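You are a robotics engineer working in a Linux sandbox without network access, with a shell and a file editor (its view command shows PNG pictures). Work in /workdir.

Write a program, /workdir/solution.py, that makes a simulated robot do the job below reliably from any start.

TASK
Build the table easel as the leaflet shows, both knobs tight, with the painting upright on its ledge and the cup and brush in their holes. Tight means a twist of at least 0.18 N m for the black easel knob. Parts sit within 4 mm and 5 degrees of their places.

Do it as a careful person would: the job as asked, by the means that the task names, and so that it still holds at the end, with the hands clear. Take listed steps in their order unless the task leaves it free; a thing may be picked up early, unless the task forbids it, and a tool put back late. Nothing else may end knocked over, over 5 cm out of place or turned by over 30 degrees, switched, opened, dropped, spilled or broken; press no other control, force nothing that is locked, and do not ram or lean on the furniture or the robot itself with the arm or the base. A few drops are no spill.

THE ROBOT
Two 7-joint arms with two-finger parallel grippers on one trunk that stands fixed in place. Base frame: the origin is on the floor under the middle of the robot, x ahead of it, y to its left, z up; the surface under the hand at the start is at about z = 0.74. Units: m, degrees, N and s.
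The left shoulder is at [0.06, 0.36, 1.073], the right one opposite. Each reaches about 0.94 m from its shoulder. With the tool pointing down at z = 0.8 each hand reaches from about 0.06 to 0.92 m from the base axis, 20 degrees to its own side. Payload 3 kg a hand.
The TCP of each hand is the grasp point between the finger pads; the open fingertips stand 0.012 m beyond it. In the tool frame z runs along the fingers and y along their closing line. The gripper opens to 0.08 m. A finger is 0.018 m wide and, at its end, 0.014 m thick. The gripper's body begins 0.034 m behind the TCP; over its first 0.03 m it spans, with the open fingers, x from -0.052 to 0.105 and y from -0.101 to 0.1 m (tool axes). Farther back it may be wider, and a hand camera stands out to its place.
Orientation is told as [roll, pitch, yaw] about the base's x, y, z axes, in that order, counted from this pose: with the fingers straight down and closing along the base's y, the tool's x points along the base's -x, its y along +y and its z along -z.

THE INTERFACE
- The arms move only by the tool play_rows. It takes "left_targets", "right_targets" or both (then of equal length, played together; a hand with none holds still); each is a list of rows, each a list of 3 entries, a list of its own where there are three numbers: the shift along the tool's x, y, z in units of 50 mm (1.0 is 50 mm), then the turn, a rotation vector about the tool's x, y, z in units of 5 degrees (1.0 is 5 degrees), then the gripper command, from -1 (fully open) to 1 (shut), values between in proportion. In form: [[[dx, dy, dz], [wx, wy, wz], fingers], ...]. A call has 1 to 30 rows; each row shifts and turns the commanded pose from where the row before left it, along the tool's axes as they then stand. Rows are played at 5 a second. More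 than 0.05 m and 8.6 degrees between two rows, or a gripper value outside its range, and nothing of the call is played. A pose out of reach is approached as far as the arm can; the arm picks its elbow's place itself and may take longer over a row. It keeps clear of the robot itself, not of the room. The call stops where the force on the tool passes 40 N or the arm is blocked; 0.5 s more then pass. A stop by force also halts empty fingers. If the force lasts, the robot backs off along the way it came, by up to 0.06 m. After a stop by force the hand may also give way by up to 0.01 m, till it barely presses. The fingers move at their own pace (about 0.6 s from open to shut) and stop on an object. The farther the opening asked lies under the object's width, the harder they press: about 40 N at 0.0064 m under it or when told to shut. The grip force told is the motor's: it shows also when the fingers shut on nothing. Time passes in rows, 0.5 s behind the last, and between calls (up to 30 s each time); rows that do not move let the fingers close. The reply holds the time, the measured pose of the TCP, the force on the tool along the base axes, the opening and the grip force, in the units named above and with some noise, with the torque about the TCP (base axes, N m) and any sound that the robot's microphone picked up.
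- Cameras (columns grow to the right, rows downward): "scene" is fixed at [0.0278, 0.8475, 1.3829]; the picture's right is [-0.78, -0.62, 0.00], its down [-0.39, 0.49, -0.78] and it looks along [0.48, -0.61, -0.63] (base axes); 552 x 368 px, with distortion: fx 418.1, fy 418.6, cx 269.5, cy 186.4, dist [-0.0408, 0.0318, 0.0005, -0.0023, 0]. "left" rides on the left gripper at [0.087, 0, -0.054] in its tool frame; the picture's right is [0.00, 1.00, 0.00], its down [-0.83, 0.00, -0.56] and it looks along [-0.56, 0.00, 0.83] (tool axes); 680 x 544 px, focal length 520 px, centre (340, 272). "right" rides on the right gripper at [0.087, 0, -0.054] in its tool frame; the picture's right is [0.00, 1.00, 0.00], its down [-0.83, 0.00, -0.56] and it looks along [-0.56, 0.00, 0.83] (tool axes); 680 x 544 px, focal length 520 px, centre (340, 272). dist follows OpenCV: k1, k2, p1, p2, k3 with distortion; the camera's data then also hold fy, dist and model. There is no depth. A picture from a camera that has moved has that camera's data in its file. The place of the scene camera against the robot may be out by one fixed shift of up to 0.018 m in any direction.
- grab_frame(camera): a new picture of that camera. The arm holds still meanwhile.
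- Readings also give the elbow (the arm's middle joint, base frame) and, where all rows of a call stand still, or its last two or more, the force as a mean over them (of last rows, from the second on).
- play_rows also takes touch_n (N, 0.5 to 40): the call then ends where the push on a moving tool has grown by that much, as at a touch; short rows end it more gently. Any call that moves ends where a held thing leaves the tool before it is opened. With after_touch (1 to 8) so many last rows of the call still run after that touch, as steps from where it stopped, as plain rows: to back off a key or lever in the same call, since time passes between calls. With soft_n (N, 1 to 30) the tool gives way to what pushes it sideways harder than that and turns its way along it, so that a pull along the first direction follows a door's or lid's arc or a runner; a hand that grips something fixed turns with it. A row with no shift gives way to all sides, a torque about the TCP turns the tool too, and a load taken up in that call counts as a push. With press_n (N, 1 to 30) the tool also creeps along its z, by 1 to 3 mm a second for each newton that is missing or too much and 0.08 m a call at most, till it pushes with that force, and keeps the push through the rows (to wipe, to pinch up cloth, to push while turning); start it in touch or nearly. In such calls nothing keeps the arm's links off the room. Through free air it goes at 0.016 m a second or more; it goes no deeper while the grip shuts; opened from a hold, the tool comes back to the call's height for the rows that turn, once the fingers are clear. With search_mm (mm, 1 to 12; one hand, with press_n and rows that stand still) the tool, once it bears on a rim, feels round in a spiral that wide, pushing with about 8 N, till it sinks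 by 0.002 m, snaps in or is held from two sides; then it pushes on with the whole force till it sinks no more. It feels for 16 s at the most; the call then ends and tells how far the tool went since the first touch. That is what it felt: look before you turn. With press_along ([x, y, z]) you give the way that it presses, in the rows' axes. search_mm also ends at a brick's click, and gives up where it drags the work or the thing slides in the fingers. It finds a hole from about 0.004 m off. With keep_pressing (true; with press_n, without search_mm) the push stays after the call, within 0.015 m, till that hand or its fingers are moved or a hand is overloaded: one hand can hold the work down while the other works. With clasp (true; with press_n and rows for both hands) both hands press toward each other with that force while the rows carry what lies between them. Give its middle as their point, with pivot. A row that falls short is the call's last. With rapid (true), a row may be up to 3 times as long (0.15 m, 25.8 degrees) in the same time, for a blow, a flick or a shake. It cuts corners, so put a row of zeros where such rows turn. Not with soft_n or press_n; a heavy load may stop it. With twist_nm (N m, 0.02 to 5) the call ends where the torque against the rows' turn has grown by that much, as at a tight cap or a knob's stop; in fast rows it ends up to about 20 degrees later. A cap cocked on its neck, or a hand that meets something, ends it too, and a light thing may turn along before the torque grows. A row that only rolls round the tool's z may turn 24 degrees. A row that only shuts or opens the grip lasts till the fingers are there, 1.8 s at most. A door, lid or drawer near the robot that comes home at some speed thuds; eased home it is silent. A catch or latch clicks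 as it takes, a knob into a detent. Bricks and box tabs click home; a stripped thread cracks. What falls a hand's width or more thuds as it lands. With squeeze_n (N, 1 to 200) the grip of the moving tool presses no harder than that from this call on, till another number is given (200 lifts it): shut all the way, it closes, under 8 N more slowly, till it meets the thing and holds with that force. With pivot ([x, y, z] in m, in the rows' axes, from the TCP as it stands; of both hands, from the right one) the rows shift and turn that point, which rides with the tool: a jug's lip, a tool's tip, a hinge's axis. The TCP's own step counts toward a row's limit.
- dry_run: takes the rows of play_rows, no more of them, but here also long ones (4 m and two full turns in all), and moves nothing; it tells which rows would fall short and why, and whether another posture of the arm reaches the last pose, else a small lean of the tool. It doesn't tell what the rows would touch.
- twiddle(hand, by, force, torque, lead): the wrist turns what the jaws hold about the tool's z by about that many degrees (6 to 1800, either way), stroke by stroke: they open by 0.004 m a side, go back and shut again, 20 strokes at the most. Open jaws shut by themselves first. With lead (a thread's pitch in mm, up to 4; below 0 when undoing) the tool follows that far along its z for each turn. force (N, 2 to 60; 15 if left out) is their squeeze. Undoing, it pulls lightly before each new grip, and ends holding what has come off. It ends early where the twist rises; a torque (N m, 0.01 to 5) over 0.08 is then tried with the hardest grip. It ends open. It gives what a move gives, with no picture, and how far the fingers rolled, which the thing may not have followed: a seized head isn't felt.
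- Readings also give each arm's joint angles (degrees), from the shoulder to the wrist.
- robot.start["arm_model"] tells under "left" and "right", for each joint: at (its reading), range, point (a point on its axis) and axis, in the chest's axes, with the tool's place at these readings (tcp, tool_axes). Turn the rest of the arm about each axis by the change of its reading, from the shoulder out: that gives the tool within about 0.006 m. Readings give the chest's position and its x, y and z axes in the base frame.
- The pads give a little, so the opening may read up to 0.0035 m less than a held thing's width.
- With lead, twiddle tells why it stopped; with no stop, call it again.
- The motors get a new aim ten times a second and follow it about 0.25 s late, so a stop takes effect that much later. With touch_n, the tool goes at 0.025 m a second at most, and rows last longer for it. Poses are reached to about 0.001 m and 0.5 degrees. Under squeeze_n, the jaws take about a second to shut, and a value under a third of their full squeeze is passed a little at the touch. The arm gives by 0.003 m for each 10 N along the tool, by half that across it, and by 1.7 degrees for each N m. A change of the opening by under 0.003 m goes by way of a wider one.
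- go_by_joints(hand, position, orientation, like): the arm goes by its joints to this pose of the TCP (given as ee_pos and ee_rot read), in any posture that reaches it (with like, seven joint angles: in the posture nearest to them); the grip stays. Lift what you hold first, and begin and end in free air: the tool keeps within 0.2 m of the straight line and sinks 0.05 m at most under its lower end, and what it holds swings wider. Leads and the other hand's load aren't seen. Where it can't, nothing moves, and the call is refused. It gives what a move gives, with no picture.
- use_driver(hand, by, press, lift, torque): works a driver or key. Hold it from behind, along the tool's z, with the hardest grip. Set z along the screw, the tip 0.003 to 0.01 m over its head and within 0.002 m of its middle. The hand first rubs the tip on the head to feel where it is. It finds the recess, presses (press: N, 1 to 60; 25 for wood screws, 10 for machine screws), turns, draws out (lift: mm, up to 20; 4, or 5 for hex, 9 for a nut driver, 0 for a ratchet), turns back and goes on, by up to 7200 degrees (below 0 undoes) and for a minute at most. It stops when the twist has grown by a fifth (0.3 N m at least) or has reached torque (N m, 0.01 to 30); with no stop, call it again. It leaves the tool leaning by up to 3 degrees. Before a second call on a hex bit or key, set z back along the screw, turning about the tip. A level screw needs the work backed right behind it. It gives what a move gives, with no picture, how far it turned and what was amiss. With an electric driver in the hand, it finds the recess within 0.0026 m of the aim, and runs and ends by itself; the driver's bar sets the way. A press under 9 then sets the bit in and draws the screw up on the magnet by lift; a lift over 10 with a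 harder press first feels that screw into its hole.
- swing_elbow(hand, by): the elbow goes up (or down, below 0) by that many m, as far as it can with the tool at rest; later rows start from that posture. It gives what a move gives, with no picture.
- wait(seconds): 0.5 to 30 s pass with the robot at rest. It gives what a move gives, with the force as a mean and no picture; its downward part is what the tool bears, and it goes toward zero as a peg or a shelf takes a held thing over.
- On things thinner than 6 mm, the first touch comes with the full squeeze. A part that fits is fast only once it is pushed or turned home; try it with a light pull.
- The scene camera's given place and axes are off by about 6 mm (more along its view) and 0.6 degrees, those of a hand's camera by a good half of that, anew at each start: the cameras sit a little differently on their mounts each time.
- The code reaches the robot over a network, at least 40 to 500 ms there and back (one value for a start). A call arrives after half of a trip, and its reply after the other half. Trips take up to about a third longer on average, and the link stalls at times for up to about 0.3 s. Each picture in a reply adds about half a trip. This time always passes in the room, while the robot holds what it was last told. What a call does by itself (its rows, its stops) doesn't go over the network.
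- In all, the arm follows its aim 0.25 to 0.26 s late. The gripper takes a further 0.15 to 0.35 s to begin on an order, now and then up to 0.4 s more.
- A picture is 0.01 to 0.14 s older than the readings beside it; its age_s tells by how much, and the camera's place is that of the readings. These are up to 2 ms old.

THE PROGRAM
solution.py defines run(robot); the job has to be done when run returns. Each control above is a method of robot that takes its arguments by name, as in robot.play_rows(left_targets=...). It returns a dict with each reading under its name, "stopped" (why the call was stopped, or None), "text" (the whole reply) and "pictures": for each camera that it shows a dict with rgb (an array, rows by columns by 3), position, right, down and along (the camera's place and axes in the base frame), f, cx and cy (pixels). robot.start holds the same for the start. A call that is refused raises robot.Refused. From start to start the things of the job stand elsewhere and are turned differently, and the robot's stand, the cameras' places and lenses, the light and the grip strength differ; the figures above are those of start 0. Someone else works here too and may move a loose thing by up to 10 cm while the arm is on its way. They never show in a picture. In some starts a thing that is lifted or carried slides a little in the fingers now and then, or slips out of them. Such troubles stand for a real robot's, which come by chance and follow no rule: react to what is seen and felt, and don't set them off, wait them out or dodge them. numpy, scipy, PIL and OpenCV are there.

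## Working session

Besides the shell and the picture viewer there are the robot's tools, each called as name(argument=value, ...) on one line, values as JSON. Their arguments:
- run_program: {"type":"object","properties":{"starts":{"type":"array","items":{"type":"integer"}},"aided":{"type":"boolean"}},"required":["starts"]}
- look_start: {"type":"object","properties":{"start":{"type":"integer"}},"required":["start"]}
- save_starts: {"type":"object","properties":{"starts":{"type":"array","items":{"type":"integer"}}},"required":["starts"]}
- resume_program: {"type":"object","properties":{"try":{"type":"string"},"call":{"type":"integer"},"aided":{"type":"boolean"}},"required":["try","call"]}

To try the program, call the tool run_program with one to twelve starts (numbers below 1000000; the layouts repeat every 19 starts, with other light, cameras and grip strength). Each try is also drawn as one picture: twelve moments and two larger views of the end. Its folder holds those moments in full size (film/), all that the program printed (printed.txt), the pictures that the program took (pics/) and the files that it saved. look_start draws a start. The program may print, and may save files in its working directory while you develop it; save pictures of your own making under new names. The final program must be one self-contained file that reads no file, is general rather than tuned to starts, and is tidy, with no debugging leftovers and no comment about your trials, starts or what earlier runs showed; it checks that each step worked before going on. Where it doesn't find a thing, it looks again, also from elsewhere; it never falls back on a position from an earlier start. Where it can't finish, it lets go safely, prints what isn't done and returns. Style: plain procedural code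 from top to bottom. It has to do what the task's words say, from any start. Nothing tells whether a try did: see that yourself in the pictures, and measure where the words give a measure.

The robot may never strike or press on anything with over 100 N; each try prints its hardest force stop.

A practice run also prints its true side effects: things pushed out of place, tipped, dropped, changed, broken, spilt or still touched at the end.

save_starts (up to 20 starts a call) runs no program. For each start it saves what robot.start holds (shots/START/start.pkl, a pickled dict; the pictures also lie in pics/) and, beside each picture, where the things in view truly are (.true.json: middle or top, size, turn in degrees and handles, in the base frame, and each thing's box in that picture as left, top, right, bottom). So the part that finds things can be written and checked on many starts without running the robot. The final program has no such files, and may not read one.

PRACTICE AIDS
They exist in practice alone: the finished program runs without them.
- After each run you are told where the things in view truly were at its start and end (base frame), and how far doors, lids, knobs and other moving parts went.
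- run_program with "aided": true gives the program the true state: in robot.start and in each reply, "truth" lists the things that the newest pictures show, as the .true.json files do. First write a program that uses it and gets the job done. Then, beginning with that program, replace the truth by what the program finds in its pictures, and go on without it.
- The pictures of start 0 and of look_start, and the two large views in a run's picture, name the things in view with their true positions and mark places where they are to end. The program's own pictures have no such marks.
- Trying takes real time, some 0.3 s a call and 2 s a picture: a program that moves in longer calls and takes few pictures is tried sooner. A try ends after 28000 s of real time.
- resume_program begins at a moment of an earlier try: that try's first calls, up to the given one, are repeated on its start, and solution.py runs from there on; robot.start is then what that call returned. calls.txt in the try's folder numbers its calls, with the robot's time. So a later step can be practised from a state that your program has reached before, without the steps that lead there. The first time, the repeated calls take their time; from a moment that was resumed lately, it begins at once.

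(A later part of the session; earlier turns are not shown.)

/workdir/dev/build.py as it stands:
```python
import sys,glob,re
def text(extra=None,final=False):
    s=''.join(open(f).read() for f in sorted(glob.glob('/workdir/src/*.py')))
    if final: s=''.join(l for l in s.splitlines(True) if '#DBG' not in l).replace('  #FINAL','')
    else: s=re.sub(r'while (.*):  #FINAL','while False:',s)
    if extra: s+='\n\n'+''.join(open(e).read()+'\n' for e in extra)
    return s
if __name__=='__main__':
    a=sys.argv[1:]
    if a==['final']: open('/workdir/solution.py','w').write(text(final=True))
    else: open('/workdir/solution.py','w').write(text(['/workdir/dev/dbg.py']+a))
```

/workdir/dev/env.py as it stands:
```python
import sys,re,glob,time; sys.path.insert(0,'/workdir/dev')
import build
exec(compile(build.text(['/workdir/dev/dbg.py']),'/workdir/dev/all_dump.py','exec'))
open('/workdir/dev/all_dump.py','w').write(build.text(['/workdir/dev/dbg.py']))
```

```bash
cd /workdir; cat src/50_find.py src/55_fallen.py
```

```text
# ---------------------------------------------------------------- finding things

def rest(colours, rotation=None, level=0.5, turns=2, body=None, loose=(0.5, 0.5), support=6, tries=1):
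    """How a kind of thing lies about: its colours, its attitude, the share of its height at which it is matched,
    how many ways round its outline looks the same, how many of its pieces count, and how far it may be tipped."""
    return {"colours": colours.split(), "rotation": np.eye(3) if rotation is None else rotation, "level": level,
            "turns": turns, "body": body, "loose": loose, "support": support * MM, "tries": tries}


RESTS = {
    "base": [rest("pale", level=0.9, support=0, loose=(0.05, 0.05))],
    "small_tray": [rest("grey black red", level=0.3, support=0, turns=4, body=1, loose=(0.1, 0.1))],
    "long_tray": [rest("grey black dark pale", level=0.3, support=0, turns=4, body=1, loose=(0.1, 0.1))],
    "leaflet": [rest("white pale dark black grey", level=0, support=0, body=1, tries=10)],
    "ledge": [rest("dark", level=0.4, support=9, loose=(4, 2))],
    "rail": [rest("dark", level=0.8, support=8, turns=1, loose=(12, 2))],
    "upright": [rest("pale", turn(Y, -90), level=0.9, support=12, body=4)],
    "slat": [rest("pale", level=0.7, turns=1)],
    "painting": [rest("paint white", tries=3)],
    "brace": [rest("dark", body=1)],
    "peg": [rest("red", turn(Y, 90), body=1)],
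    "brush": [rest("purple", level=0.4, turns=0, body=1, loose=(1, 1))],
    "cup": [rest("teal", level=0.7, support=4, turns=0, loose=(3, 3))],
    "knob": [rest(colour, level=0.7, support=4, turns=0, loose=(10, 10), tries=8) for colour in ("dim", "black")],
}

# The attitudes in which a part can come to rest after a fall, or be stood for a new grip.
FALLEN = {
    "upright": [np.eye(3)] + [turn(Y, -90) @ turn(Z, angle) for angle in (0, 90, 180, 270)],
    "brace": [turn(Y, 90), turn(Y, -90)],
    "peg": [turn(Y, 90), np.eye(3)],
    "ledge": [turn(X, angle) for angle in (0, -90, 90, 180)],
    "slat": [turn(X, 90)],
    "rail": [np.eye(3), turn(X, 90), turn(Y, 90)],
    "knob": [turn(X, angle) for angle in (0, 90, 180)],
    "painting": [turn(X, 90), turn(X, -90)],
    "brush": [turn(Y, 90)],
    "cup": [turn(X, angle) for angle in (0, 90, 180)],
}


def to_cells(points):
    return (points[..., :2] - MAP_CORNER)[..., ::-1] / CELL


def outline_mask(points, size, offset=(0, 0)):
    mask = np.zeros(size, np.uint8)
    cv2.fillConvexPoly(mask, cv2.convexHull(np.round(16 * (points + offset)).astype(np.int32)), 1, shift=4)
    return mask


def table_top(views):
    """Which cells of the map are table."""
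    green = (colour_map(views, ["table"], state["table"]) > 0.9).astype(np.uint8)
    green = cv2.morphologyEx(green, cv2.MORPH_OPEN, np.ones((7, 7), np.uint8))
    patches = cv2.findContours(green, cv2.RETR_EXTERNAL, cv2.CHAIN_APPROX_SIMPLE)[0]
    patches = [patch for patch in patches if cv2.contourArea(patch) > 1500]
    return outline_mask(cv2.boxPoints(cv2.minAreaRect(np.vstack(patches))), green.shape)


def inland(points):
    """How far points are from the table's edge; 0 for those beyond it."""
    columns, rows = np.moveaxis(np.round(np.clip(to_cells(points), 0, np.array(MAP_SIZE) - 1)).astype(int), -1, 0)
    return CELL * cv2.distanceTransform(np.pad(state["top"][1:-1, 1:-1], 1), cv2.DIST_L2, 3)[rows, columns]


def guesses(kind, lying, views, allowed):
    """The best matches of a thing's outline with the map of its colours, as (score, pose)."""
    corners = SHAPES[kind]["corners"] @ lying["rotation"].T
    body = np.vstack([piece["corners"] for piece in SHAPES[kind]["solids"][:lying["body"]]]) @ lying["rotation"].T
    middle = (body.min(0) + body.max(0)) / 2 * (1, 1, 0) + corners[:, 2].min() * Z
    floor = state["table"] + lying["support"]
    plan = colour_map(views, lying["colours"], floor + lying["level"] * np.ptp(corners[:, 2]))
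    rows, columns = np.nonzero(allowed)
    radius = int(np.linalg.norm((body - middle)[:, :2], axis=1).max() / CELL) + 7
    yaws = [0] if lying["turns"] == 0 else np.arange(0, 180, np.clip(200 / radius, 3, 12))
    top, left = max(0, rows.min() - 10), max(0, columns.min() - 10)
    plan = (plan * allowed)[top:rows.max() + 10, left:columns.max() + 10]
    best, best_yaw = np.full_like(plan, -1), np.zeros_like(plan)
    for yaw in yaws:
        inside = outline_mask(((body - middle) @ turn(Z, yaw).T)[:, 1::-1] / CELL, (2 * radius + 1,) * 2, (radius, radius))
        around = cv2.dilate(inside, cv2.getStructuringElement(cv2.MORPH_ELLIPSE, (11, 11))) - cv2.dilate(inside, np.ones((3, 3), np.uint8))
        score = cv2.filter2D(plan, -1, (inside / inside.sum() - 0.8 * around / around.sum()).astype(np.float32), borderType=cv2.BORDER_CONSTANT)
        best_yaw[score > best] = yaw
        best = np.maximum(best, score)
    found = []
    for _ in range(lying["tries"]):
        row, column = np.unravel_index(best.argmax(), best.shape)
        pose = frame((*MAP_CORNER + CELL * np.array([row + top, column + left]), floor), turn(Z, float(best_yaw[row, column])))
        for quarter in range(max(1, lying["turns"])):
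            found.append((best[row, column], pose @ frame(rotation=turn(Z, 360 * quarter / max(1, lying["turns"]))) @ frame(-middle, lying["rotation"])))
        cv2.circle(best, (int(column), int(row)), max(12, radius // 6), -1, -1)
    return found


def pivot_of(kind, pose):
    """The middle of a thing, with the axes turned about the vertical as the thing is."""
    flat = [axis for axis in pose[:3, :3].T if abs(axis[2]) < 0.75]
    extent = np.ptp(SHAPES[kind]["corners"] @ pose[:3, :3].T @ np.array(flat).T, axis=0)
    return frame(apply(pose, SHAPES[kind]["middle"]), turn(Z, yaw_of(flat[extent.argmax()])))


def refined(kind, pose, views, spread, others, play=False):
    move, quality = fit([(kind, pose)], views, pivot_of(kind, pose), spread, others, play=play)
    return move @ pose, quality


def free_cells(without, on_trays):
    """The table's cells that no known thing covers, other than the trays if it may be on them."""
    allowed = state["top"].copy()
    for kind, pose in parts_now(without):
        if not (on_trays and "tray" in kind):
            allowed[outline_mask(to_cells(apply(pose, SHAPES[kind]["corners"])), allowed.shape) > 0] = 0
    return allowed


def credit(name, pose):
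    """A match counts for less where the thing was already sought in vain."""
    middle = apply(pose, SHAPES[kind_of(name)]["middle"])
    return 0.85 ** sum(np.linalg.norm(middle - spot) < 0.015 for spot in state["tried"].get(name, []))


def flower_share(pose, views):
    """How much more paint the views show on the painting's front than on its back."""
    points = apply(pose, np.array([(x, 0, z) for x in np.linspace(-45, 45, 7) for z in np.linspace(30, 140, 7)]) * MM)
    balance = 0.0
    for view in views:
        pixels, local = project(view, points)
        pixels = pixels[in_picture(view, pixels, local)].astype(int)
        facing = unit(points.mean(0) - camera_of(view)[:3, 3]) @ pose[:3, 1]
        balance += facing * colour_shares(view)["paint"][pixels[:, 1], pixels[:, 0]].sum(dtype=float)
    return balance


def search(name, views, within=None):
    """Looks for a thing that lies about as usual, on the table or within an outline; returns its pose and how well it matches."""
    kind = kind_of(name)
    without = [name, *state["missing"]] + [part for part in state["poses"] if name == "base" and part in PLACES]
    others = [part for part in parts_now(without) if "tray" not in part[0]]
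    allowed = free_cells(without, RESTS[kind][0]["support"] > 0)
    if within is not None:
        allowed &= outline_mask(to_cells(within), allowed.shape)
    results = [(None, 0.0)]
    holder = [(0.5, state["poses"]["small_tray"] @ PAINTING_HOLDER @ frame(rotation=turn(Z, angle))) for angle in (0, 180) if kind == "painting"]
    for lying in RESTS[kind] if allowed.any() else []:
        spread = spread_of([3, 3, 4 if lying["support"] else 0.5], [*lying["loose"], 2.5])
        for score, pose in guesses(kind, lying, views, allowed) + holder:
            if score > 0.1 and inland(apply(pose, SHAPES[kind]["middle"])) > 0 and (kind != "painting" or flower_share(pose, views) >= 0):
                pose, quality = refined(kind, pose, views, spread, others)
                results.append((pose, quality * score ** 0.5 * credit(name, pose)))
    return max(results, key=lambda result: result[1])


# ---------------------------------------------------------------- finding a part that may lie any way up

SIDES = Rotation.from_euler("yz", [(np.arccos(1 - (k + 0.5) / 75), 2.39996 * k) for k in range(150)]).apply(Z).astype(np.float32)
COURSES, EDGE_POINTS, FACE_POINTS = 8, 36, 18


def evenly(weights, count):
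    """So many places in a row of weights, each as often as its weight says."""
    return np.searchsorted(np.cumsum(weights), (np.arange(count) + 0.5) / count * weights.sum())


def aspects(kind):
    """What a part shows to each of the sides: points on its edges, their neighbours along the edges, and points on its faces,
    all counted from its middle; and how much edge and face that is."""
    model, part, samples, amounts = SHAPES[kind], [(kind, np.eye(4))], [], []
    radius = np.linalg.norm(model["corners"] - model["middle"], axis=1).max()
    net = radius * np.array(list(itertools.product(*[np.linspace(-1.3, 1.3, 61)] * 2, [-1])))
    for side in SIDES:
        eye, behind = model["middle"] + 0.45 * side, model["middle"] + net @ align(Z, side).T
        points, tangents = edges_from(eye, part)
        lengths = (first_hits(eye, points, screens_of(part)) == 1) * np.linalg.norm(np.cross(tangents, side), axis=1)
        hits = first_hits(eye, behind, [(np.eye(4), model["solids"][:RESTS[kind][0]["body"]], 0)])
        edge, face = evenly(lengths, EDGE_POINTS), evenly(hits < 1, FACE_POINTS)
        samples.append(np.vstack([points[edge], points[edge] + 2 * MM * tangents[edge], eye + hits[face, None] * (behind[face] - eye)]))
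        amounts.append((lengths.sum(), (hits < 1).sum()))
    return np.float32(samples - model["middle"]), np.float32(amounts / np.max(amounts, axis=0))


def course_of(along):
    return np.round(np.arctan2(along[..., 1], along[..., 0]) * COURSES / np.pi).astype(int) % COURSES


def clues(view, kind, known):
    """Maps of a view: how far the known things let it see, and what speaks for or against a part's face or edge at each pixel.
    Colours and edges that the known things account for count neither way."""
    camera, (width, height) = camera_of(view), view["size"]
    pixels = np.dstack(np.meshgrid(np.arange(0.5, width, 2), np.arange(0.5, height, 2))).reshape(-1, 2)
    eye, far = camera[:3, 3], apply(camera, np.column_stack([(pixels - view["centre"]) / view["f"], np.ones(len(pixels))]))
    whole = lambda values: cv2.resize(np.float32(values).reshape(height // 2, -1), view["size"], interpolation=cv2.INTER_NEAREST)
    ground = (eye[2] - state["table"]) / np.maximum(eye[2] - far[:, 2], 1e-3)
    depth = np.minimum(first_hits(eye, far, screens_of(known) + view["screens"]), ground)
    cells = np.clip(to_cells(eye + depth[:, None] * (far - eye)), 0, np.array(MAP_SIZE) - 1).astype(int)
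    alike = [part for part in known if part[0] in ("leaflet", "painting") or RESTS[part[0]][0]["colours"][0] == RESTS[kind][0]["colours"][0]]
    explained = whole((first_hits(eye, far, screens_of(alike, 2.5 * MM)) < depth) | (state["top"][cells[:, 1], cells[:, 0]] == 0))
    share = sum(colour_shares(view)[colour] / np.float32(255) for lying in RESTS[kind] for colour in lying["colours"]).clip(0, 1)

    tones = np.cbrt(view["light"] / np.float32(LIGHT_STEPS))
    slopes = np.array([cv2.Sobel(tones, cv2.CV_32F, *order, scale=1 / 8) for order in ((1, 0), (0, 1))])
    steep = [contrast_of(np.tensordot(np.float32(way), slopes, 1)) for way in circle(1, 2 * COURSES)[:COURSES]]
    old_pixels, old_along, _, _ = edge_courses(view, *visible_edges(view, known, []))
    edges = []
    for course in range(COURSES):
        contrast, old = np.maximum(steep[course - COURSES // 2] - steep[course], 0) ** 2, np.zeros((height, width), np.uint8)
        old[tuple(old_pixels[(course_of(old_along) - course + 1) % COURSES < 3].astype(int).T[::-1])] = 1
        old = cv2.dilate(old, np.ones((7, 7), np.uint8))
        fresh = cv2.dilate(contrast / (contrast + 0.2 ** 2) * (1 - old), np.ones((3, 3), np.uint8))
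        edges.append(np.maximum(fresh, 0.3 * old))
    soft = lambda edge, blur: np.int8(100 * cv2.GaussianBlur(cv2.dilate(edge, np.ones((int(blur),) * 2, np.uint8)), (0, 0), blur / 2) - 30)
    return {"view": view, "depth": whole(depth), "face": share * (2 - explained) - 1,
            "edges": {blur: np.array([soft(edge, blur) for edge in edges]) for blur in (7, 5, 3, 1.5)}}


def read_off(maps, layer, local):
    """A map's values at points in the camera's axes, and 0 at those that are hidden; for edges, neighbours follow the points."""
    view = maps["view"]
    pixels = local[..., :2] * (np.float32(view["f"]) / np.maximum(local[..., 2:], np.float32(0.01))) + np.float32(view["centre"] + 0.5)
    course = 0
    if layer.ndim == 3:
        pixels, ahead = np.split(pixels, 2, axis=1)
        course, local = course_of(ahead - pixels), local[:, :pixels.shape[1]]
    (width, height), (columns, rows) = view["size"], np.moveaxis(pixels.astype(int), -1, 0)
    inside = (columns > 0) & (columns < width) & (rows > 0) & (rows < height)
    index = (rows * width + columns) * inside
    return layer.take(index + course * width * height) * (inside & (local[..., 2] < maps["depth"].take(index) + 4 * MM))


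def evidence(all_maps, looks, turns, middles, blur):
    """How much the views speak for a part in each of many poses, given as rotations and middles; a full view counts about 1."""
    (samples, amounts), total = looks, np.zeros(len(turns))
    for maps, batch in itertools.product(all_maps, [slice(first, first + 2000) for first in range(0, len(turns), 2000)]):
        back = inverse(camera_of(maps["view"]))
        axes, origins = np.float32(back[:3, :3] @ turns[batch]), np.float32(apply(back, middles[batch]))[:, None]
        sides = ((origins @ axes)[:, 0] @ SIDES.T).argmin(1)
        local = samples[sides] @ axes.transpose(0, 2, 1) + origins
        total[batch] += amounts[sides, 0] * read_off(maps, maps["edges"][blur], local[:, :-FACE_POINTS]).mean(1) / 100
        total[batch] += amounts[sides, 1] * read_off(maps, maps["face"], local[:, -FACE_POINTS:]).mean(1) * 0.4
    return total


def likely_spots(all_maps, known, last, dice, count):
    """Random points on the table and on the known things, most of them near a last place and where a part's colour shows."""
    levels = np.full((2, *state["top"].shape), state["table"])
    for kind, pose in known:
        for corners in [apply(pose, piece["corners"]) for piece in SHAPES[kind]["solids"]]:
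            covered, top = outline_mask(to_cells(corners), state["top"].shape) > 0, corners[:, 2].max()
            for level in levels[int(top > state["table"] + 0.03):]:
                level[covered] = np.maximum(level[covered], top)
    layer, rows, columns = np.nonzero([state["top"], state["top"] * (levels[1] > levels[0])])
    spots = np.column_stack([MAP_CORNER + CELL * np.column_stack([rows, columns]), levels[layer, rows, columns]])
    hue = sum(read_off(maps, maps["face"], np.float32(apply(inverse(camera_of(maps["view"])), spots + 0.008 * Z))) for maps in all_maps)
    odds = np.exp(np.clip(hue, -4, 3) - np.linalg.norm(spots[:, :2] - last[:2], axis=1) / 0.15)
    return spots[dice.choice(len(spots), count, p=odds / odds.sum())]


def breed(all_maps, looks, turns, middles, size, dice):
    """Improves the best of many poses by ever smaller random steps, and returns the few best."""
    for blur, kept in ((7, 200), (7, 100), (5, 60), (5, 40), (3, 25), (3, 16), (1.5, 10), (1.5, 8)):
        best = np.argsort(-evidence(all_maps, looks, turns, middles, blur))[:kept]
        steps = dice.normal(size=(kept, 1600 // kept, 6)) * dice.uniform(0, blur * 0.6 * MM, (kept, 1600 // kept, 1))
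        steps[:, 0] = 0
        spins = Rotation.from_rotvec(steps[..., 3:].reshape(-1, 3) * 2.5 / np.sqrt(size @ size - size ** 2)).as_matrix()
        turns = (turns[best, None] @ spins.reshape(kept, -1, 3, 3)).reshape(-1, 3, 3)
        middles = (middles[best, None] + steps[..., :3]).reshape(-1, 3)
        values = evidence(all_maps, looks, turns, middles, blur).reshape(kept, -1)
        best = (values.argmax(1) + np.arange(kept) * values.shape[1])[np.argsort(-values.max(1))]
        turns, middles = turns[best], middles[best]
    return [frame(middle, rotation) for middle, rotation in zip(middles[:4], turns)]


def search_fallen(name, views):
    """Like search, for a part that may lie anywhere and any way up."""
    kind, known, dice = kind_of(name), parts_now([name, *state["missing"]]), np.random.default_rng(len(state["tried"].get(name, [])))
    middle, corners = SHAPES[kind]["middle"], SHAPES[kind]["corners"]
    all_maps, looks, results = [clues(view, kind, known) for view in views], aspects(kind), []
    DBG["cands"] = []  #DBG
    for attitude in np.unique([RESTS[kind][0]["rotation"]] + FALLEN[kind], axis=0):
        spots = likely_spots(all_maps, known, apply(state["poses"][name], middle), dice, 30000)
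        tips = dice.normal(size=spots.shape) * dice.choice((0.01, 0.15, 0.7), (len(spots), 1), p=(0.5, 0.3, 0.2))
        turns = (Rotation.from_rotvec(np.outer(dice.uniform(-np.pi, np.pi, len(spots)), Z)) * Rotation.from_rotvec(tips)).as_matrix() @ attitude
        middles = spots - np.outer((turns[:, 2] @ (corners - middle).T).min(1), Z)
        for guess in breed(all_maps, looks, turns, middles, np.ptp(corners, axis=0), dice):
            pose, quality = refined(kind, guess @ frame(-middle), views, spread_of(1.5, 3), known)
            value = evidence(all_maps, looks, pose[None, :3, :3], apply(pose, middle)[None], 1.5)[0]
            DBG["cands"].append((value, quality, pose))  #DBG
            results.append((pose, quality * max(value, 0) ** 0.5 * credit(name, pose)))
    pose, value = max(results, key=lambda result: result[1])
    if kind in ("slat", "rail", "painting") and pose[2, 2] < 0:
        pose = pose @ frame(2 * middle, turn(X, 180))
    return pose @ frame(rotation=turn(Z, 180 * (kind == "painting" and flower_share(pose, views) < 0))), value
```

```bash
cd /workdir/dev; export OMP_NUM_THREADS=1 OPENBLAS_NUM_THREADS=1; cat t_slip.py; timeout 120 python3 t_slip.py 2>&1 | tail -70; ls ../runs | sed 's/_start.*//' | uniq -c | tail -22
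```

```text
from env import *
import os
for f in sorted(glob.glob('/workdir/runs/0[34]*/dev.txt')):
    L=open(f).read().split('\n')
    for i,l in enumerate(L):
        if 'slipped out' in l:
            m=re.search(r'== call (\d+)',L[i+1]) 
            if not m: continue
            n=int(m[1]); log=open(os.path.dirname(f)+'/log.txt').read().split('\n')
            k=[j for j,x in enumerate(log) if x.startswith('%d '%n)]
            if not k: continue
            k=k[-1]
            pos=lambda x:np.array(re.search(r'\[([^\]]*)\]',x)[1].split(),float)
            p=pos(log[k+1]); hand=log[k+1].split()[0]
            j=k; pk=None
            for j in range(k-1,0,-1):
                if log[j].startswith('    '+hand):
                    w=float(re.search(r' w([\d.]+) g(\d+)',log[j])[2])
                    if w<5: pk=pos(log[j]); break
            fl=[x for x in L[i:i+14] if 'find' in x][:1]
            pl=[x for x in L[:i] if 'plan' in x][-1]
            print(f[14:-8],l.split(':')[0],'| up %.0f across %.0f'%(p[2]-pk[2],np.linalg.norm((p-pk)[:2])),'|',fl[0][9:150] if fl else '')
041_start2 brace left | up 40 across 1 | brace 1 0.74 [ 432.79 -275.14  760.65   -0.28   -0.53  -89.85] [([0.455, -0.23, 0.77], -90.0, 0), ([0.455, -0.274, 0.77], -90.0, 0)]
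044_start22 upright right | up 222 across 69 | upright 2 0.80 [367.96 723.43 757.64 -58.99  86.04 -80.31] [([0.469, 0.685, 0.761], -88.0, 88), ([0.5, 0.323, 0.854], -86.0, 0)]
044_start22 knob right | up 42 across 1 | knob 2 0.89 [339.88 150.16 740.49   0.43   1.78   0.02] [([0.499, 0.325, 0.963], -136.0, 0)]
044_start24 brush placed | up 33 across 363 | brush 0.45 [ 415.59  110.35  764.6  -149.33   73.07  151.47] [([0.474, 0.044, 0.794], 56.0, 48)]
045_start39 upright right | up 70 across 170 | upright 2 0.85 [515.1  556.13 762.23 -88.11 -89.5  -96.39] [([0.624, 0.606, 0.762], 9.0, 90), ([0.623, 0.547, 0.762], 80.0, 90)]
045_start39 ledge placed | up 236 across 79 | ledge 0.77 [612.59 448.44 751.83  -0.67  -0.04 168.36] [([0.615, 0.46, 0.769], 168.0, 0)]
045_start39 ledge placed | up 234 across 47 | ledge 0.75 [615.32 469.33 752.13  -0.85   0.03 163.46] [([0.618, 0.48, 0.769], 163.0, 0)]
045_start43 ledge placed | up 235 across 212 | ledge 0.76 [473.16 261.62 765.53  -1.12   0.84  90.03] [([0.485, 0.261, 0.782], 90.0, 1)]
045_start43 slat low | up 38 across 1 | slat 1 0.72 [ 532.33 -116.51  746.35    0.06   -0.03   90.04] [([0.532, -0.117, 0.765], -90.0, 0), ([0.576, -0.115, 0.765], -90.0, 0), ([0.62
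045_start44 upright right | up 40 across 0 | upright 1 0.83 [ 737.31  345.08  751.31   92.07  -88.19 -175.15] [([0.513, 0.217, 0.854], -87.0, 0), ([0.723, 0.453, 0.75], 97.0, 90)]
045_start44 brace left | up 14 across 319 | brace 2 0.55 [ 455.43  323.25  745.88  176.84   87.22 -113.27] [([0.163, 0.066, 0.051], -166.0, 90), ([0.505, -0.275, 0.77], -90.0, 0)]
045_start45 slat middle | up 38 across 1 | slat 3 0.68 [666.84 102.56 750.8  101.91   5.01  97.04] [([0.638, 0.136, 0.842], -84.0, 1), ([0.636, 0.142, 0.91], -85.0, 23), ([0.671, -0.11
045_start46 knob right | up 229 across 482 | knob 2 0.36 [575.37 -55.5  742.47  -5.35 -10.77   0.51] [([0.575, 0.238, 0.969], -101.0, 0)]
045_start48 peg right | up 40 across 1 | peg 1 0.76 [ 423.93 -177.09  753.51    9.37   89.93  -79.98] [([0.423, -0.174, 0.753], -179.0, 90), ([0.407, 0.127, 0.802], -1.0, 93)]
      1 031
      1 032
      1 033
      1 034
      1 035
      1 036
      1 037
      1 038
      1 039
     12 040
     12 041
      1 042
      1 043
     12 044
     12 045
     12 046
      1 047
      6 048
     12 049
     12 050
      4 051
     12 052
```

```bash
cd /workdir; cat dev/lay.py dev/env.py dev/r.sh
```

```text
from env import *
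def setup(i,upto=None):
    use_start(i); state['poses'],_,state['top']=pickle.load(open(f'found{i}.pkl','rb'))
    P=state['poses']
    for n,p in P.items():
        k=kind_of(n); low=apply(p,SHAPES[k]['corners'])[:,2].min()
        lv=[0.74] if k in('base','small_tray','long_tray','leaflet') else [0.746] if k in('slat','brace','peg','brush','painting') else [0.752] if k=='upright' else [0.74,0.746,0.752]
        if k in('knob','cup'): p[:3,:3]=np.eye(3); low=p[2,3]
        p[2,3]+=min(lv,key=lambda z:abs(z-(low-0.002)))-low
    for g in PLACES if upto else []:
        if g==upto: break
        k=kind_of(g)
        if k!=kind_of(upto): del P[[n for n in P if kind_of(n)==k and n not in PLACES][0]]
        P[g]=P['base']@PLACES[g]['pose']
    return P
def why(name):
    kind=kind_of(name); bodies=bodies_of(parts_now([name])); pose=state['poses'][name]
    for g in usable_grips(kind):
        T=spins_of(kind,pose)@g['tool']; T=T[np.isfinite(tilt_cost(T))]
        if not len(T): continue
        f=finger_room(T,g['width']+0.012,bodies); p=palm_room(T,bodies); a={h:arm_room(h,T,bodies,spine_parked(other(h))) for h in HANDS}
        k=np.minimum(np.minimum(f*4,p),np.maximum(*a.values())).argmax()
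        print(p6(g['tool']).round(),'f %.1f p %.1f'%(f[k]*1e3,p[k]*1e3),*['%s %.1f (%.0f)'%(h,a[h][k]*1e3,postures(h,T[k][None])[1][0]) for h in HANDS],'max',f.max().round(4),p.max().round(4),max(x.max() for x in a.values()).round(4))
import sys,re,glob,time; sys.path.insert(0,'/workdir/dev')
import build
exec(compile(build.text(['/workdir/dev/dbg.py']),'/workdir/dev/all_dump.py','exec'))
open('/workdir/dev/all_dump.py','w').write(build.text(['/workdir/dev/dbg.py']))
#!/bin/bash
# r.sh RUN CALL first last
cd /workdir; printf "RESUME=('/workdir/runs/%s/c%04d.pkl',%s,%s)\n" $1 $2 $3 $4 > dev/x_res.py; python3 dev/build.py dev/x_a.py dev/x_res.py ${5:-dev/x_r.py}
```

```bash
cd /workdir/runs; python3 - <<'E'
import glob,re,numpy as np
n=0
for f in sorted(glob.glob('0[34]*/dev.txt')):
    for l in open(f):
        m=re.match(r'\s+load (.*?) (\d\.\d\d)( \d\.\d\d)? \[([^\]]*)\]',l)
        if m:
            n+=1
            v=np.array(m[4].split(),float)
            if np.abs(v[:3]).max()>3 or np.abs(v[3:]).max()>3.5: print(f[:-8],l.strip())
print(n)
E
grep -h -i "slid\|slip" 04[45]*/texts.txt | sed 's/[0-9.]\+/N/g' | cut -c1-200 | sort | uniq -c | sort -rn | head; du -sh 04[0145]_* | head -50 | tr '\n' ' '
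```

```text
041_start0 load upright 2 0.89 [ 1.8   0.95  5.    0.3  -0.29  0.11] [0.93 0.66 1.87 0.42 0.83 0.34]
041_start0 load upright 2 0.89 [ 2.06  0.34  3.98  0.28 -0.83  0.19] [0.96 0.65 1.84 0.42 0.83 0.33]
041_start16 load peg 2 0.91 [-3.17 -0.27  2.34 -0.01 -1.5   0.11] [0.63 0.56 0.77 0.98 1.7  1.17]
041_start2 load brace 2 0.96 [-3.04 -0.36 -1.68 -0.59  3.16 -0.53] [0.22 0.25 0.16 0.46 0.41 0.45]
041_start2 load brace 1 0.93 [-3.03  0.72 -0.92 -1.49  1.56  0.09] [0.31 0.28 0.24 0.47 0.55 0.55]
041_start5 load brace 1 0.97 [-4.26 -0.61 -1.13 -0.28  2.92  0.38] [0.22 0.32 0.19 0.54 0.42 0.64]
041_start5 load brace 1 0.95 [-2.73 -0.72 -0.11  0.31  4.42 -0.32] [0.21 0.33 0.19 0.56 0.42 0.65]
041_start5 load knob 2 0.82 [ 3.43 -0.2  -2.07 -0.23 -1.76  0.  ] [0.38 0.07 0.27 0.3  0.34 0.01]
041_start7 load upright 2 0.89 [ 1.57  1.73  5.74  0.13  0.95 -0.07] [0.88 0.76 1.76 0.44 0.77 0.37]
041_start7 load upright 2 0.88 [ 1.55  1.76  3.2   0.17 -0.84  0.26] [0.89 0.78 1.64 0.43 0.77 0.38]
044_start19 load peg 1 0.91 [-1.14 -0.51 -3.28  0.01  1.13 -0.01] [0.92 1.26 1.16 0.4  1.64 0.4 ]
044_start19 load peg 1 0.56 [ -0.99   0.92   1.05  -0.   -21.78  -0.01] [3.  1.5 3.  0.4 3.  0.4]
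044_start22 load brush 0.92 [-3.43 -0.6   0.02 -0.11  0.45 -0.02] [0.27 0.33 3.   0.25 0.19 1.5 ]
044_start23 load upright 1 0.89 [ 3.29  0.69  4.36 -0.19  0.    0.52] [0.95 0.61 1.86 0.41 0.84 0.32]
044_start24 load brace 1 0.99 [-0.17 -0.66 -3.84 -0.28  2.18  0.43] [0.21 0.18 0.16 0.27 0.32 0.23]
044_start25 load upright 1 0.96 [ 3.09  0.6  -1.62 -0.02  0.16 -0.6 ] [0.13 0.09 0.09 0.23 0.06 0.2 ]
044_start25 load brace 2 0.97 [ 0.56 -3.81 -2.68  0.18  1.61 -0.1 ] [0.24 0.39 0.23 0.35 0.36 0.35]
044_start25 load brush 0.94 [-2.61  3.27 -0.04 -0.24 -0.07  0.  ] [0.25 0.34 3.   0.25 0.19 1.5 ]
044_start28 load peg 2 1.00 [  3.69   0.9    1.54  -0.01 -19.16  -0.01] [1.61 1.06 1.22 0.4  1.88 0.4 ]
044_start28 load peg 2 0.83 [ 1.53 -1.14 -5.15  0.05  6.89 -0.07] [0.85 1.37 1.41 0.4  2.26 0.4 ]
044_start28 load peg right astray 0.46 [ -0.58  -0.68  -8.29   0.01 -20.98  -0.01] [1.28 1.33 0.73 0.4  1.77 0.4 ]
044_start29 load slat 3 0.96 [ 1.61 -0.24  5.7   1.11 -0.66 -0.43] [0.17 0.2  0.16 0.28 0.12 0.16]
044_start29 load slat 2 0.93 [ 5.15 -0.13  0.76 -0.88 -0.45 -0.24] [0.2  0.17 0.16 0.31 0.17 0.14]
044_start29 load rail 0.87 [ 4.11 -0.27 -0.23 -0.27 -0.63 -0.72] [0.2  0.19 0.09 0.21 0.05 0.1 ]
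044_start30 load cup 0.79 [-2.14 -3.27  0.31  0.14 -0.82 -0.02] [0.2  0.67 0.29 0.37 0.5  0.4 ]
044_start31 load brace 1 0.90 [-3.64 -1.79 -0.77 -0.53  2.08  0.4 ] [0.27 0.27 0.28 0.32 0.49 0.34]
044_start31 load brush 0.85 [-0.84  3.19 -0.14 -1.05  1.25  0.03] [0.24 0.35 3.   0.26 0.17 1.5 ]
044_start34 load brace 1 0.85 [-3.92  1.68 -0.38 -0.5   0.07  0.21] [0.43 0.27 0.32 0.33 0.6  0.36]
044_start34 load slat 3 0.93 [-1.42  2.41 -3.18  1.45  0.22  0.31] [0.15 0.17 0.1  0.31 0.11 0.14]
044_start34 load rail 0.88 [ 3.43 -0.5  -0.19  0.29 -1.2  -0.46] [0.13 0.12 0.15 0.29 0.07 0.16]
044_start34 load cup 0.90 [ 3.06 -0.55 -2.13  0.25 -0.11 -0.09] [0.32 0.43 0.31 0.37 0.43 0.4 ]
044_start37 load peg 2 0.94 [-0.57  0.6   3.46 -0.04 -0.96  0.09] [0.47 0.55 0.7  0.4  1.26 0.39]
044_start37 load peg 1 0.94 [-1.64 -0.2   0.93  0.01  4.6  -0.03] [0.23 0.13 0.21 0.38 0.49 0.26]
045_start40 load peg 1 0.85 [ 3.55 -1.09  0.12  0.   -1.24  0.05] 57 47 63 73
045_start40 load peg 1 0.87 [-3.31  1.74  1.08 -0.11  0.44  0.2 ] 67 66 66 62
045_start42 load rail 0.98 [-3.29 -0.27  0.29 -0.39  1.04 -0.01] 232 204 172 54
045_start43 load ledge 0.94 [-0.19 -0.71  3.6  -2.73 -0.02 -0.11] 460 388 451 102
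045_start44 load peg 1 0.78 [-4.02 -0.97  0.6   0.06 -1.5  -0.11] 63 57 23 62
045_start44 load ledge 0.94 [-1.53  1.21  3.21  3.67 -0.01 -0.07] 421 499 384 77
045_start45 load upright 2 0.95 [-7.87  0.2  13.94 -0.25 -0.52  0.15] 238 205 274 180
045_start45 load brace 2 0.84 [-1.14  0.91  0.15  0.12  3.8   0.14] 142 162 114 47
045_start45 load slat 2 0.90 [-4.78 -1.59 10.03  0.43 16.05 -0.01] 186 187 172 48
045_start45 load rail 0.92 [-2.51  0.32 -2.57 -0.04  5.57  0.07] 217 206 150 58
045_start46 load knob 2 0.27 0.75 [ 1.95 -0.18  5.81  0.1   2.28 -0.  ]
045_start48 load ledge 0.88 [-3.72  0.08 -0.15  0.53  1.    0.02] 398 390 500 116
045_start48 load slat 3 0.85 [-2.74 -0.29  7.22  0.16  1.15  0.33] 190 208 155 44
358
22M	040_start1 18M	040_start10 22M	040_start11 23M	040_start12 23M	040_start13 23M	040_start15 22M	040_start16 22M	040_start17 11M	040_start3 22M	040_start6 23M	040_start7 23M	040_start9 51M	041_start0 73M	041_start1 118M	041_start10 112M	041_start13 48M	041_start15 209M	041_start16 99M	041_start17 144M	041_start2 53M	041_start3 286M	041_start5 59M	041_start7 113M	041_start8 129M	044_start19 320M	044_start22 39M	044_start23 295M	044_start24 256M	044_start25 188M	044_start28 221M	044_start29 276M	044_start30 288M	044_start31 20M	044_start33 303M	044_start34 153M	044_start37 120M	045_start38 208M	045_start39 215M	045_start40 45M	045_start41 224M	045_start42 278M	045_start43 181M	045_start44 247M	045_start45 264M	045_start46 228M	045_start47 174M	045_start48 224M	045_start49 
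```

```bash
cd /workdir/runs; for f in 04[145]*/dev.txt; do if grep -q "pick ledge" $f; then echo "## $f"; grep -E "look_at ledge|pick ledge|load ledge|ERR ledge|^ledge|plan .* ledge" $f | cut -c1-150; fi; done | head -170
```

```text
## 041_start16/dev.txt
    look_at ledge 0.90 [ 0.4  -0.56  1.22  0.28 -0.15 -0.08]
  plan 2.5 ledge left [  0.  -43.   26.5 180.    0.    0. ]  drop 0
    pick ledge width 5.4 [-0.31  0.07  0.37 -0.04 -0.29 -0.15] dz 0.0 0.0
    load ledge 0.92 [-0.07 -0.45  0.22 -0.63  0.29  0.16] [0.15 0.27 0.12 0.11 0.06 0.15]
## 041_start5/dev.txt
    look_at ledge 0.94 [ 0.79 -0.69  0.29 -0.22  0.03  0.1 ]
  plan 2.1 ledge left [  0.  -43.   26.5 180.    0.    0. ]  drop 0
    pick ledge width 5.7 [ 0.43 -0.12  0.26 -0.09 -0.01  0.05] dz 0.0 0.0
    load ledge 0.88 [ 1.29 -0.45  0.77 -0.48 -0.06  0.4 ] [0.15 0.27 0.13 0.12 0.06 0.12]
## 044_start22/dev.txt
    look_at ledge 0.94 [ 0.66 -5.88 -4.69 -0.16 -2.89  2.57]
  plan 4.2 ledge left [  0.  -43.   26.5 180.    0.  180. ]  drop 0
    pick ledge width 5.7 [ 1.4   0.36  0.24  0.15  0.08 -0.09] dz 0.0 0.0
    load ledge 0.91 [-1.22 -0.99 -1.84  1.3  -0.14 -0.55] [0.12 0.1  0.09 0.08 0.04 0.06]
## 044_start24/dev.txt
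    look_at ledge 0.95 [-0.1   0.2  -1.03 -0.   -0.27 -0.28]
  plan 2.1 ledge left [  0.  -43.   26.5 180.    0.    0. ]  drop 0
    pick ledge width 5.5 [-0.13 -0.2  -0.05 -0.06  0.06  0.01] dz 0.0 0.0
    load ledge 0.93 [-1.03 -0.48 -0.88 -0.33 -0.34  0.58] [0.15 0.28 0.12 0.11 0.06 0.13]
## 044_start25/dev.txt
    look_at ledge 0.95 [-0.08  0.65 -1.07 -0.65 -0.18 -0.03]
  plan 3.5 ledge left [  0.  -43.   26.5 180.    0.  180. ]  drop 0
    pick ledge width 5.7 [ 0.56  0.5   0.02  0.09 -0.06  0.15] dz 0.0 0.0
    load ledge 0.94 [ 1.25  0.92 -1.72  1.17  0.68 -0.18] [0.12 0.12 0.09 0.08 0.05 0.06]
ledge placed: the ledge does not go in
    load ledge 0.96 [-0.07 -0.36 -0.32 -0.39  0.73 -0.07] [0.12 0.11 0.09 0.08 0.04 0.06]
## 044_start29/dev.txt
    look_at ledge 0.88 [ 1.28  0.41 -0.2   0.41 -0.08 -0.14]
  plan 3.1 ledge left [  0.  -43.   26.5 180.    0.  180. ]  drop 0
    pick ledge width 5.5 [ 0.46 -0.06 -0.01 -0.1  -0.15  0.08] dz 0.0 0.0
    load ledge 0.91 [ 2.27 -0.09 -0.31  0.92 -0.1   0.08] [0.12 0.11 0.08 0.08 0.04 0.06]
## 044_start30/dev.txt
    look_at ledge 0.93 [ 0.51 -0.6   0.27 -0.12 -0.06  0.06]
  plan 3.1 ledge left [  0.  -43.   26.5 180.    0.  180. ]  drop 0
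    pick ledge width 5.6 [ 0.06  0.05  0.73  0.   -0.06 -0.02] dz 0.0 0.0
    load ledge 0.95 [-0.15  0.31  0.32  0.77 -0.2  -0.03] [0.11 0.09 0.08 0.07 0.04 0.05]
## 044_start31/dev.txt
    look_at ledge 0.92 [-0.57 -0.31 -0.92  0.18 -0.05  0.02]
  plan 3.9 ledge left [  0.  -43.   26.5 180.    0.  180. ]  drop 0
    pick ledge width 5.7 [-0.45 -0.62 -0.05  0.15 -0.1   0.18] dz 0.0 0.0
    load ledge 0.87 [ 1.11  1.22 -1.47  1.02  0.21 -0.17] [0.13 0.12 0.09 0.08 0.04 0.06]
## 044_start34/dev.txt
    look_at ledge 0.89 [ 0.16 -0.29 -0.6   0.29 -0.22  0.01]
  plan 2.4 ledge left [  0.  -43.   26.5 180.    0.  180. ]  drop 0
    pick ledge width 5.7 [ 0.53  0.29 -0.55 -0.13 -0.04 -0.05] dz 0.0 0.0
    load ledge 0.86 [ 0.77 -1.13 -1.57  0.71 -0.04 -0.06] [0.12 0.1  0.09 0.08 0.04 0.06]
## 045_start39/dev.txt
    look_at ledge 0.84 [ 0.25 -0.26  0.3   0.18 -0.41 -0.03]
  plan 1.5 ledge left [  0.  -43.   26.5 180.    0.    0. ]  drop 0
    pick ledge width 5.5 [-0.06 -0.17 -0.45 -0.09  0.22 -0.2 ] dz 0.0 0.0
ledge placed: the ledge slipped out of the fingers
    look_at ledge 0.85 [-0.03  0.51  0.65 -0.34  0.3   0.03]
  plan 1.5 ledge left [  0.  -43.   26.5 180.    0.    0. ]  drop 0
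    pick ledge width 5.4 [-0.31 -0.34  0.06  0.11 -0.24 -0.11] dz 0.0 0.0
ledge placed: the ledge slipped out of the fingers
    look_at ledge 0.86 [-0.37  0.03  0.15  0.01 -0.14  0.01]
  plan 1.5 ledge left [  0.  -43.   26.5 180.    0.    0. ]  drop 0
    pick ledge width 5.7 [ 0.13 -0.27 -0.3   0.04 -0.12 -0.03] dz -0.0 0.0
    ERR ledge placed [-0.2 -0.2  1.1] [0.  0.4 0.5] [-0.1 -0.   0.5]
    load ledge 0.91 [ 0.3  -0.71  0.28 -0.37 -0.02 -0.06] 453 382 441 113
    ERR ledge placed [-1.1  0.3  0.9] [-0.7 -0.1  0.5] [-0.8 -1.2  0.5]
## 045_start40/dev.txt
    look_at ledge 0.94 [-0.47 -0.35  0.53  0.18 -0.17 -0.2 ]
  plan 4.0 ledge left [  0.  -43.   26.5 180.    0.  180. ]  drop 0
    pick ledge width 5.7 [ 0.6   0.16 -0.05  0.19 -0.41 -0.26] dz 0.0 0.0
    ERR ledge placed [-0.6  0.6  1.6] [-0.1 -0.5  0.5] [2.9 0.  0.5]
    load ledge 0.94 [-1.39 -1.32  0.53  0.46  0.39 -0.54] 472 369 357 91
    ERR ledge placed [ 0.8 -0.7  0.3] [-0.9 -0.8  0.5] [ 1.6 -1.3  0.5]
## 045_start42/dev.txt
    look_at ledge 0.88 [-0.13  0.25  0.05  0.37  0.21  0.14]
  plan 3.7 ledge left [  0.  -43.   26.5 180.    0.  180. ]  drop 0
    pick ledge width 5.5 [ 0.28  0.14  0.07 -0.35  0.18 -0.14] dz 0.0 0.0
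    ERR ledge placed [ 1.  -0.4  0.5] [-2.7  0.7  0.5] [-0.9  0.5  0.5]
    load ledge 0.87 [ 2.12  2.14 -0.38  0.28 -0.29 -0.08] 501 443 371 100
    ERR ledge placed [-0.7  1.4  0.7] [-1.8  1.6  0.5] [-0.1  1.3  0.5]
## 045_start43/dev.txt
    look_at ledge 0.91 [ 0.49 -0.54  0.56  0.08  0.08 -0.04]
  plan 2.2 ledge left [  0.  -43.   26.5 180.    0.    0. ]  drop 0
    pick ledge width 5.5 [ 0.14  0.65 -0.22  0.12  0.21  0.31] dz 0.0 0.0
ledge placed: the ledge slipped out of the fingers
    look_at ledge 0.92 [-0.6  -0.06  0.57  0.54 -0.19 -0.1 ]
  plan 2.3 ledge left [  0.  -43.   26.5 180.    0.    0. ]  drop 0
    pick ledge width 5.8 [-0.16 -0.09 -0.15 -0.11  0.14 -0.06] dz 0.0 0.0
    ERR ledge placed [0.8 0.3 6.5] [-0.3  0.3  0.5] [0.8 1.3 0.5]
    load ledge 0.94 [-0.19 -0.71  3.6  -2.73 -0.02 -0.11] 460 388 451 102
    ERR ledge placed [0.6 0.3 1.3] [ 0.5 -0.3  0.5] [1.4 0.3 0.5]
## 045_start44/dev.txt
    look_at ledge 0.92 [-0.35 -0.66  0.08  0.08  0.01 -0.48]
  plan 3.5 ledge left [  0.  -43.   26.5 180.    0.  180. ]  drop 0
    pick ledge width 5.7 [-0.34  0.22 -0.23  0.24  0.2  -0.03] dz 0.0 0.0
    ERR ledge placed [-0.8  0.1  6.2] [-0.7 -0.1  0.5] [ 0.4 -0.4  0.5]
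    load ledge 0.94 [-1.53  1.21  3.21  3.67 -0.01 -0.07] 421 499 384 77
    ERR ledge placed [0.9 0.7 1.2] [0.3 1.  0.5] [1.2 0.3 0.5]
ledge placed: the left hand was stopped on its way
ledge placed: the base is not where it was
ledge placed: the base is not where it was
ledge placed: the base is not where it was
ledge placed: the base is not where it was
## 045_start45/dev.txt
    look_at ledge 0.93 [ 0.69  0.01 -0.41 -0.45  0.27  0.05]
  plan 1.8 ledge left [  0.  -43.   26.5 180.    0.  180. ]  drop 0
    pick ledge width 5.6 [ 0.24  0.74  0.03 -0.28 -0.15 -0.09] dz 0.0 0.0
    ERR ledge placed [-0.1  0.3  0.8] [-0.1  0.1  0.5] [ 0.8 -0.3  0.5]
    load ledge 0.90 [ 0.09 -1.45  0.38 -0.18 -0.39 -0.22] 502 421 398 76
    ERR ledge placed [-0.4 -1.1  1.3] [ 0.3 -0.7  0.5] [ 1.1 -0.9  0.5]
## 045_start46/dev.txt
    look_at ledge 0.93 [-0.66  0.33 -0.07  0.17 -0.28 -0.01]
  plan 3.5 ledge left [  0.  -43.   26.5 180.    0.    0. ]  drop 0
    pick ledge width 5.5 [-0.76 -0.1  -0.57  0.27  0.31 -0.06] dz 0.0 0.0
    ERR ledge placed [0.  0.4 2. ] [-0.2 -1.   0.5] [ 2.  -1.   0.5]
    load ledge 0.97 [ 1.36  0.88 -0.68 -1.38 -0.3   0.01] 385 455 330 91
    ERR ledge placed [ 1.2 -0.7  1.7] [-0.9 -1.1  0.5] [ 1.3 -1.   0.5]
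## 045_start47/dev.txt
    look_at ledge 0.97 [-0.27 -0.04  0.13  0.47 -0.26  0.09]
  plan 1.7 ledge right [  0.  -43.   26.5 180.    0.    0. ]  drop 0
    pick ledge width 5.7 [ 0.55  0.05 -0.3   0.2  -0.14 -0.01] dz -0.6 0.0
    ERR ledge placed [1.  0.3 0.7] [-0.4 -0.1  0.5] [0.1 0.1 0.5]
    load ledge 0.93 [-1.25  0.58 -0.35 -0.02  0.1  -0.02] 395 501 399 118
    ERR ledge placed [-0.9 -0.2  0.5] [-0.2 -0.3  0.5] [-0.1 -0.1  0.5]
## 045_start48/dev.txt
    look_at ledge 0.86 [-0.57  0.13 -0.46 -0.32 -0.57 -0.03]
  plan 2.9 ledge left [  0.  -43.   26.5 180.    0.  180. ]  drop 0
    pick ledge width 5.3 [ 0.44 -0.17 -0.57 -0.07  0.25 -0.06] dz 0.0 0.0
    ERR ledge placed [-1.   0.3  1.5] [-2.5 -1.1  0.5] [3.2 1.6 0.5]
    load ledge 0.88 [-3.72  0.08 -0.15  0.53  1.    0.02] 398 390 500 116
    ERR ledge placed [ 2.7 -0.8  1.4] [-0.9 -1.   0.5] [3.4 0.1 0.5]
## 045_start49/dev.txt
    look_at ledge 0.90 [-0.01 -0.17  0.58 -0.27 -0.16 -0.19]
  plan 3.1 ledge left [  0.  -43.   26.5 180.    0.  180. ]  drop 0
    pick ledge width 5.5 [ 0.17 -0.22 -0.2   0.42  0.16 -0.19] dz 0.0 0.0
    ERR ledge placed [-0.8  0.2  2.2] [-2.4  1.2  0.5] [-1.2  1.2  0.5]
    load ledge 0.97 [ 0.61  1.21  0.14  1.91  0.04 -0.18] 461 401 388 73
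    ERR ledge placed [-0.9  0.8  0.5] [-1.5  1.2  0.5] [-0.2  1.2  0.5]
```

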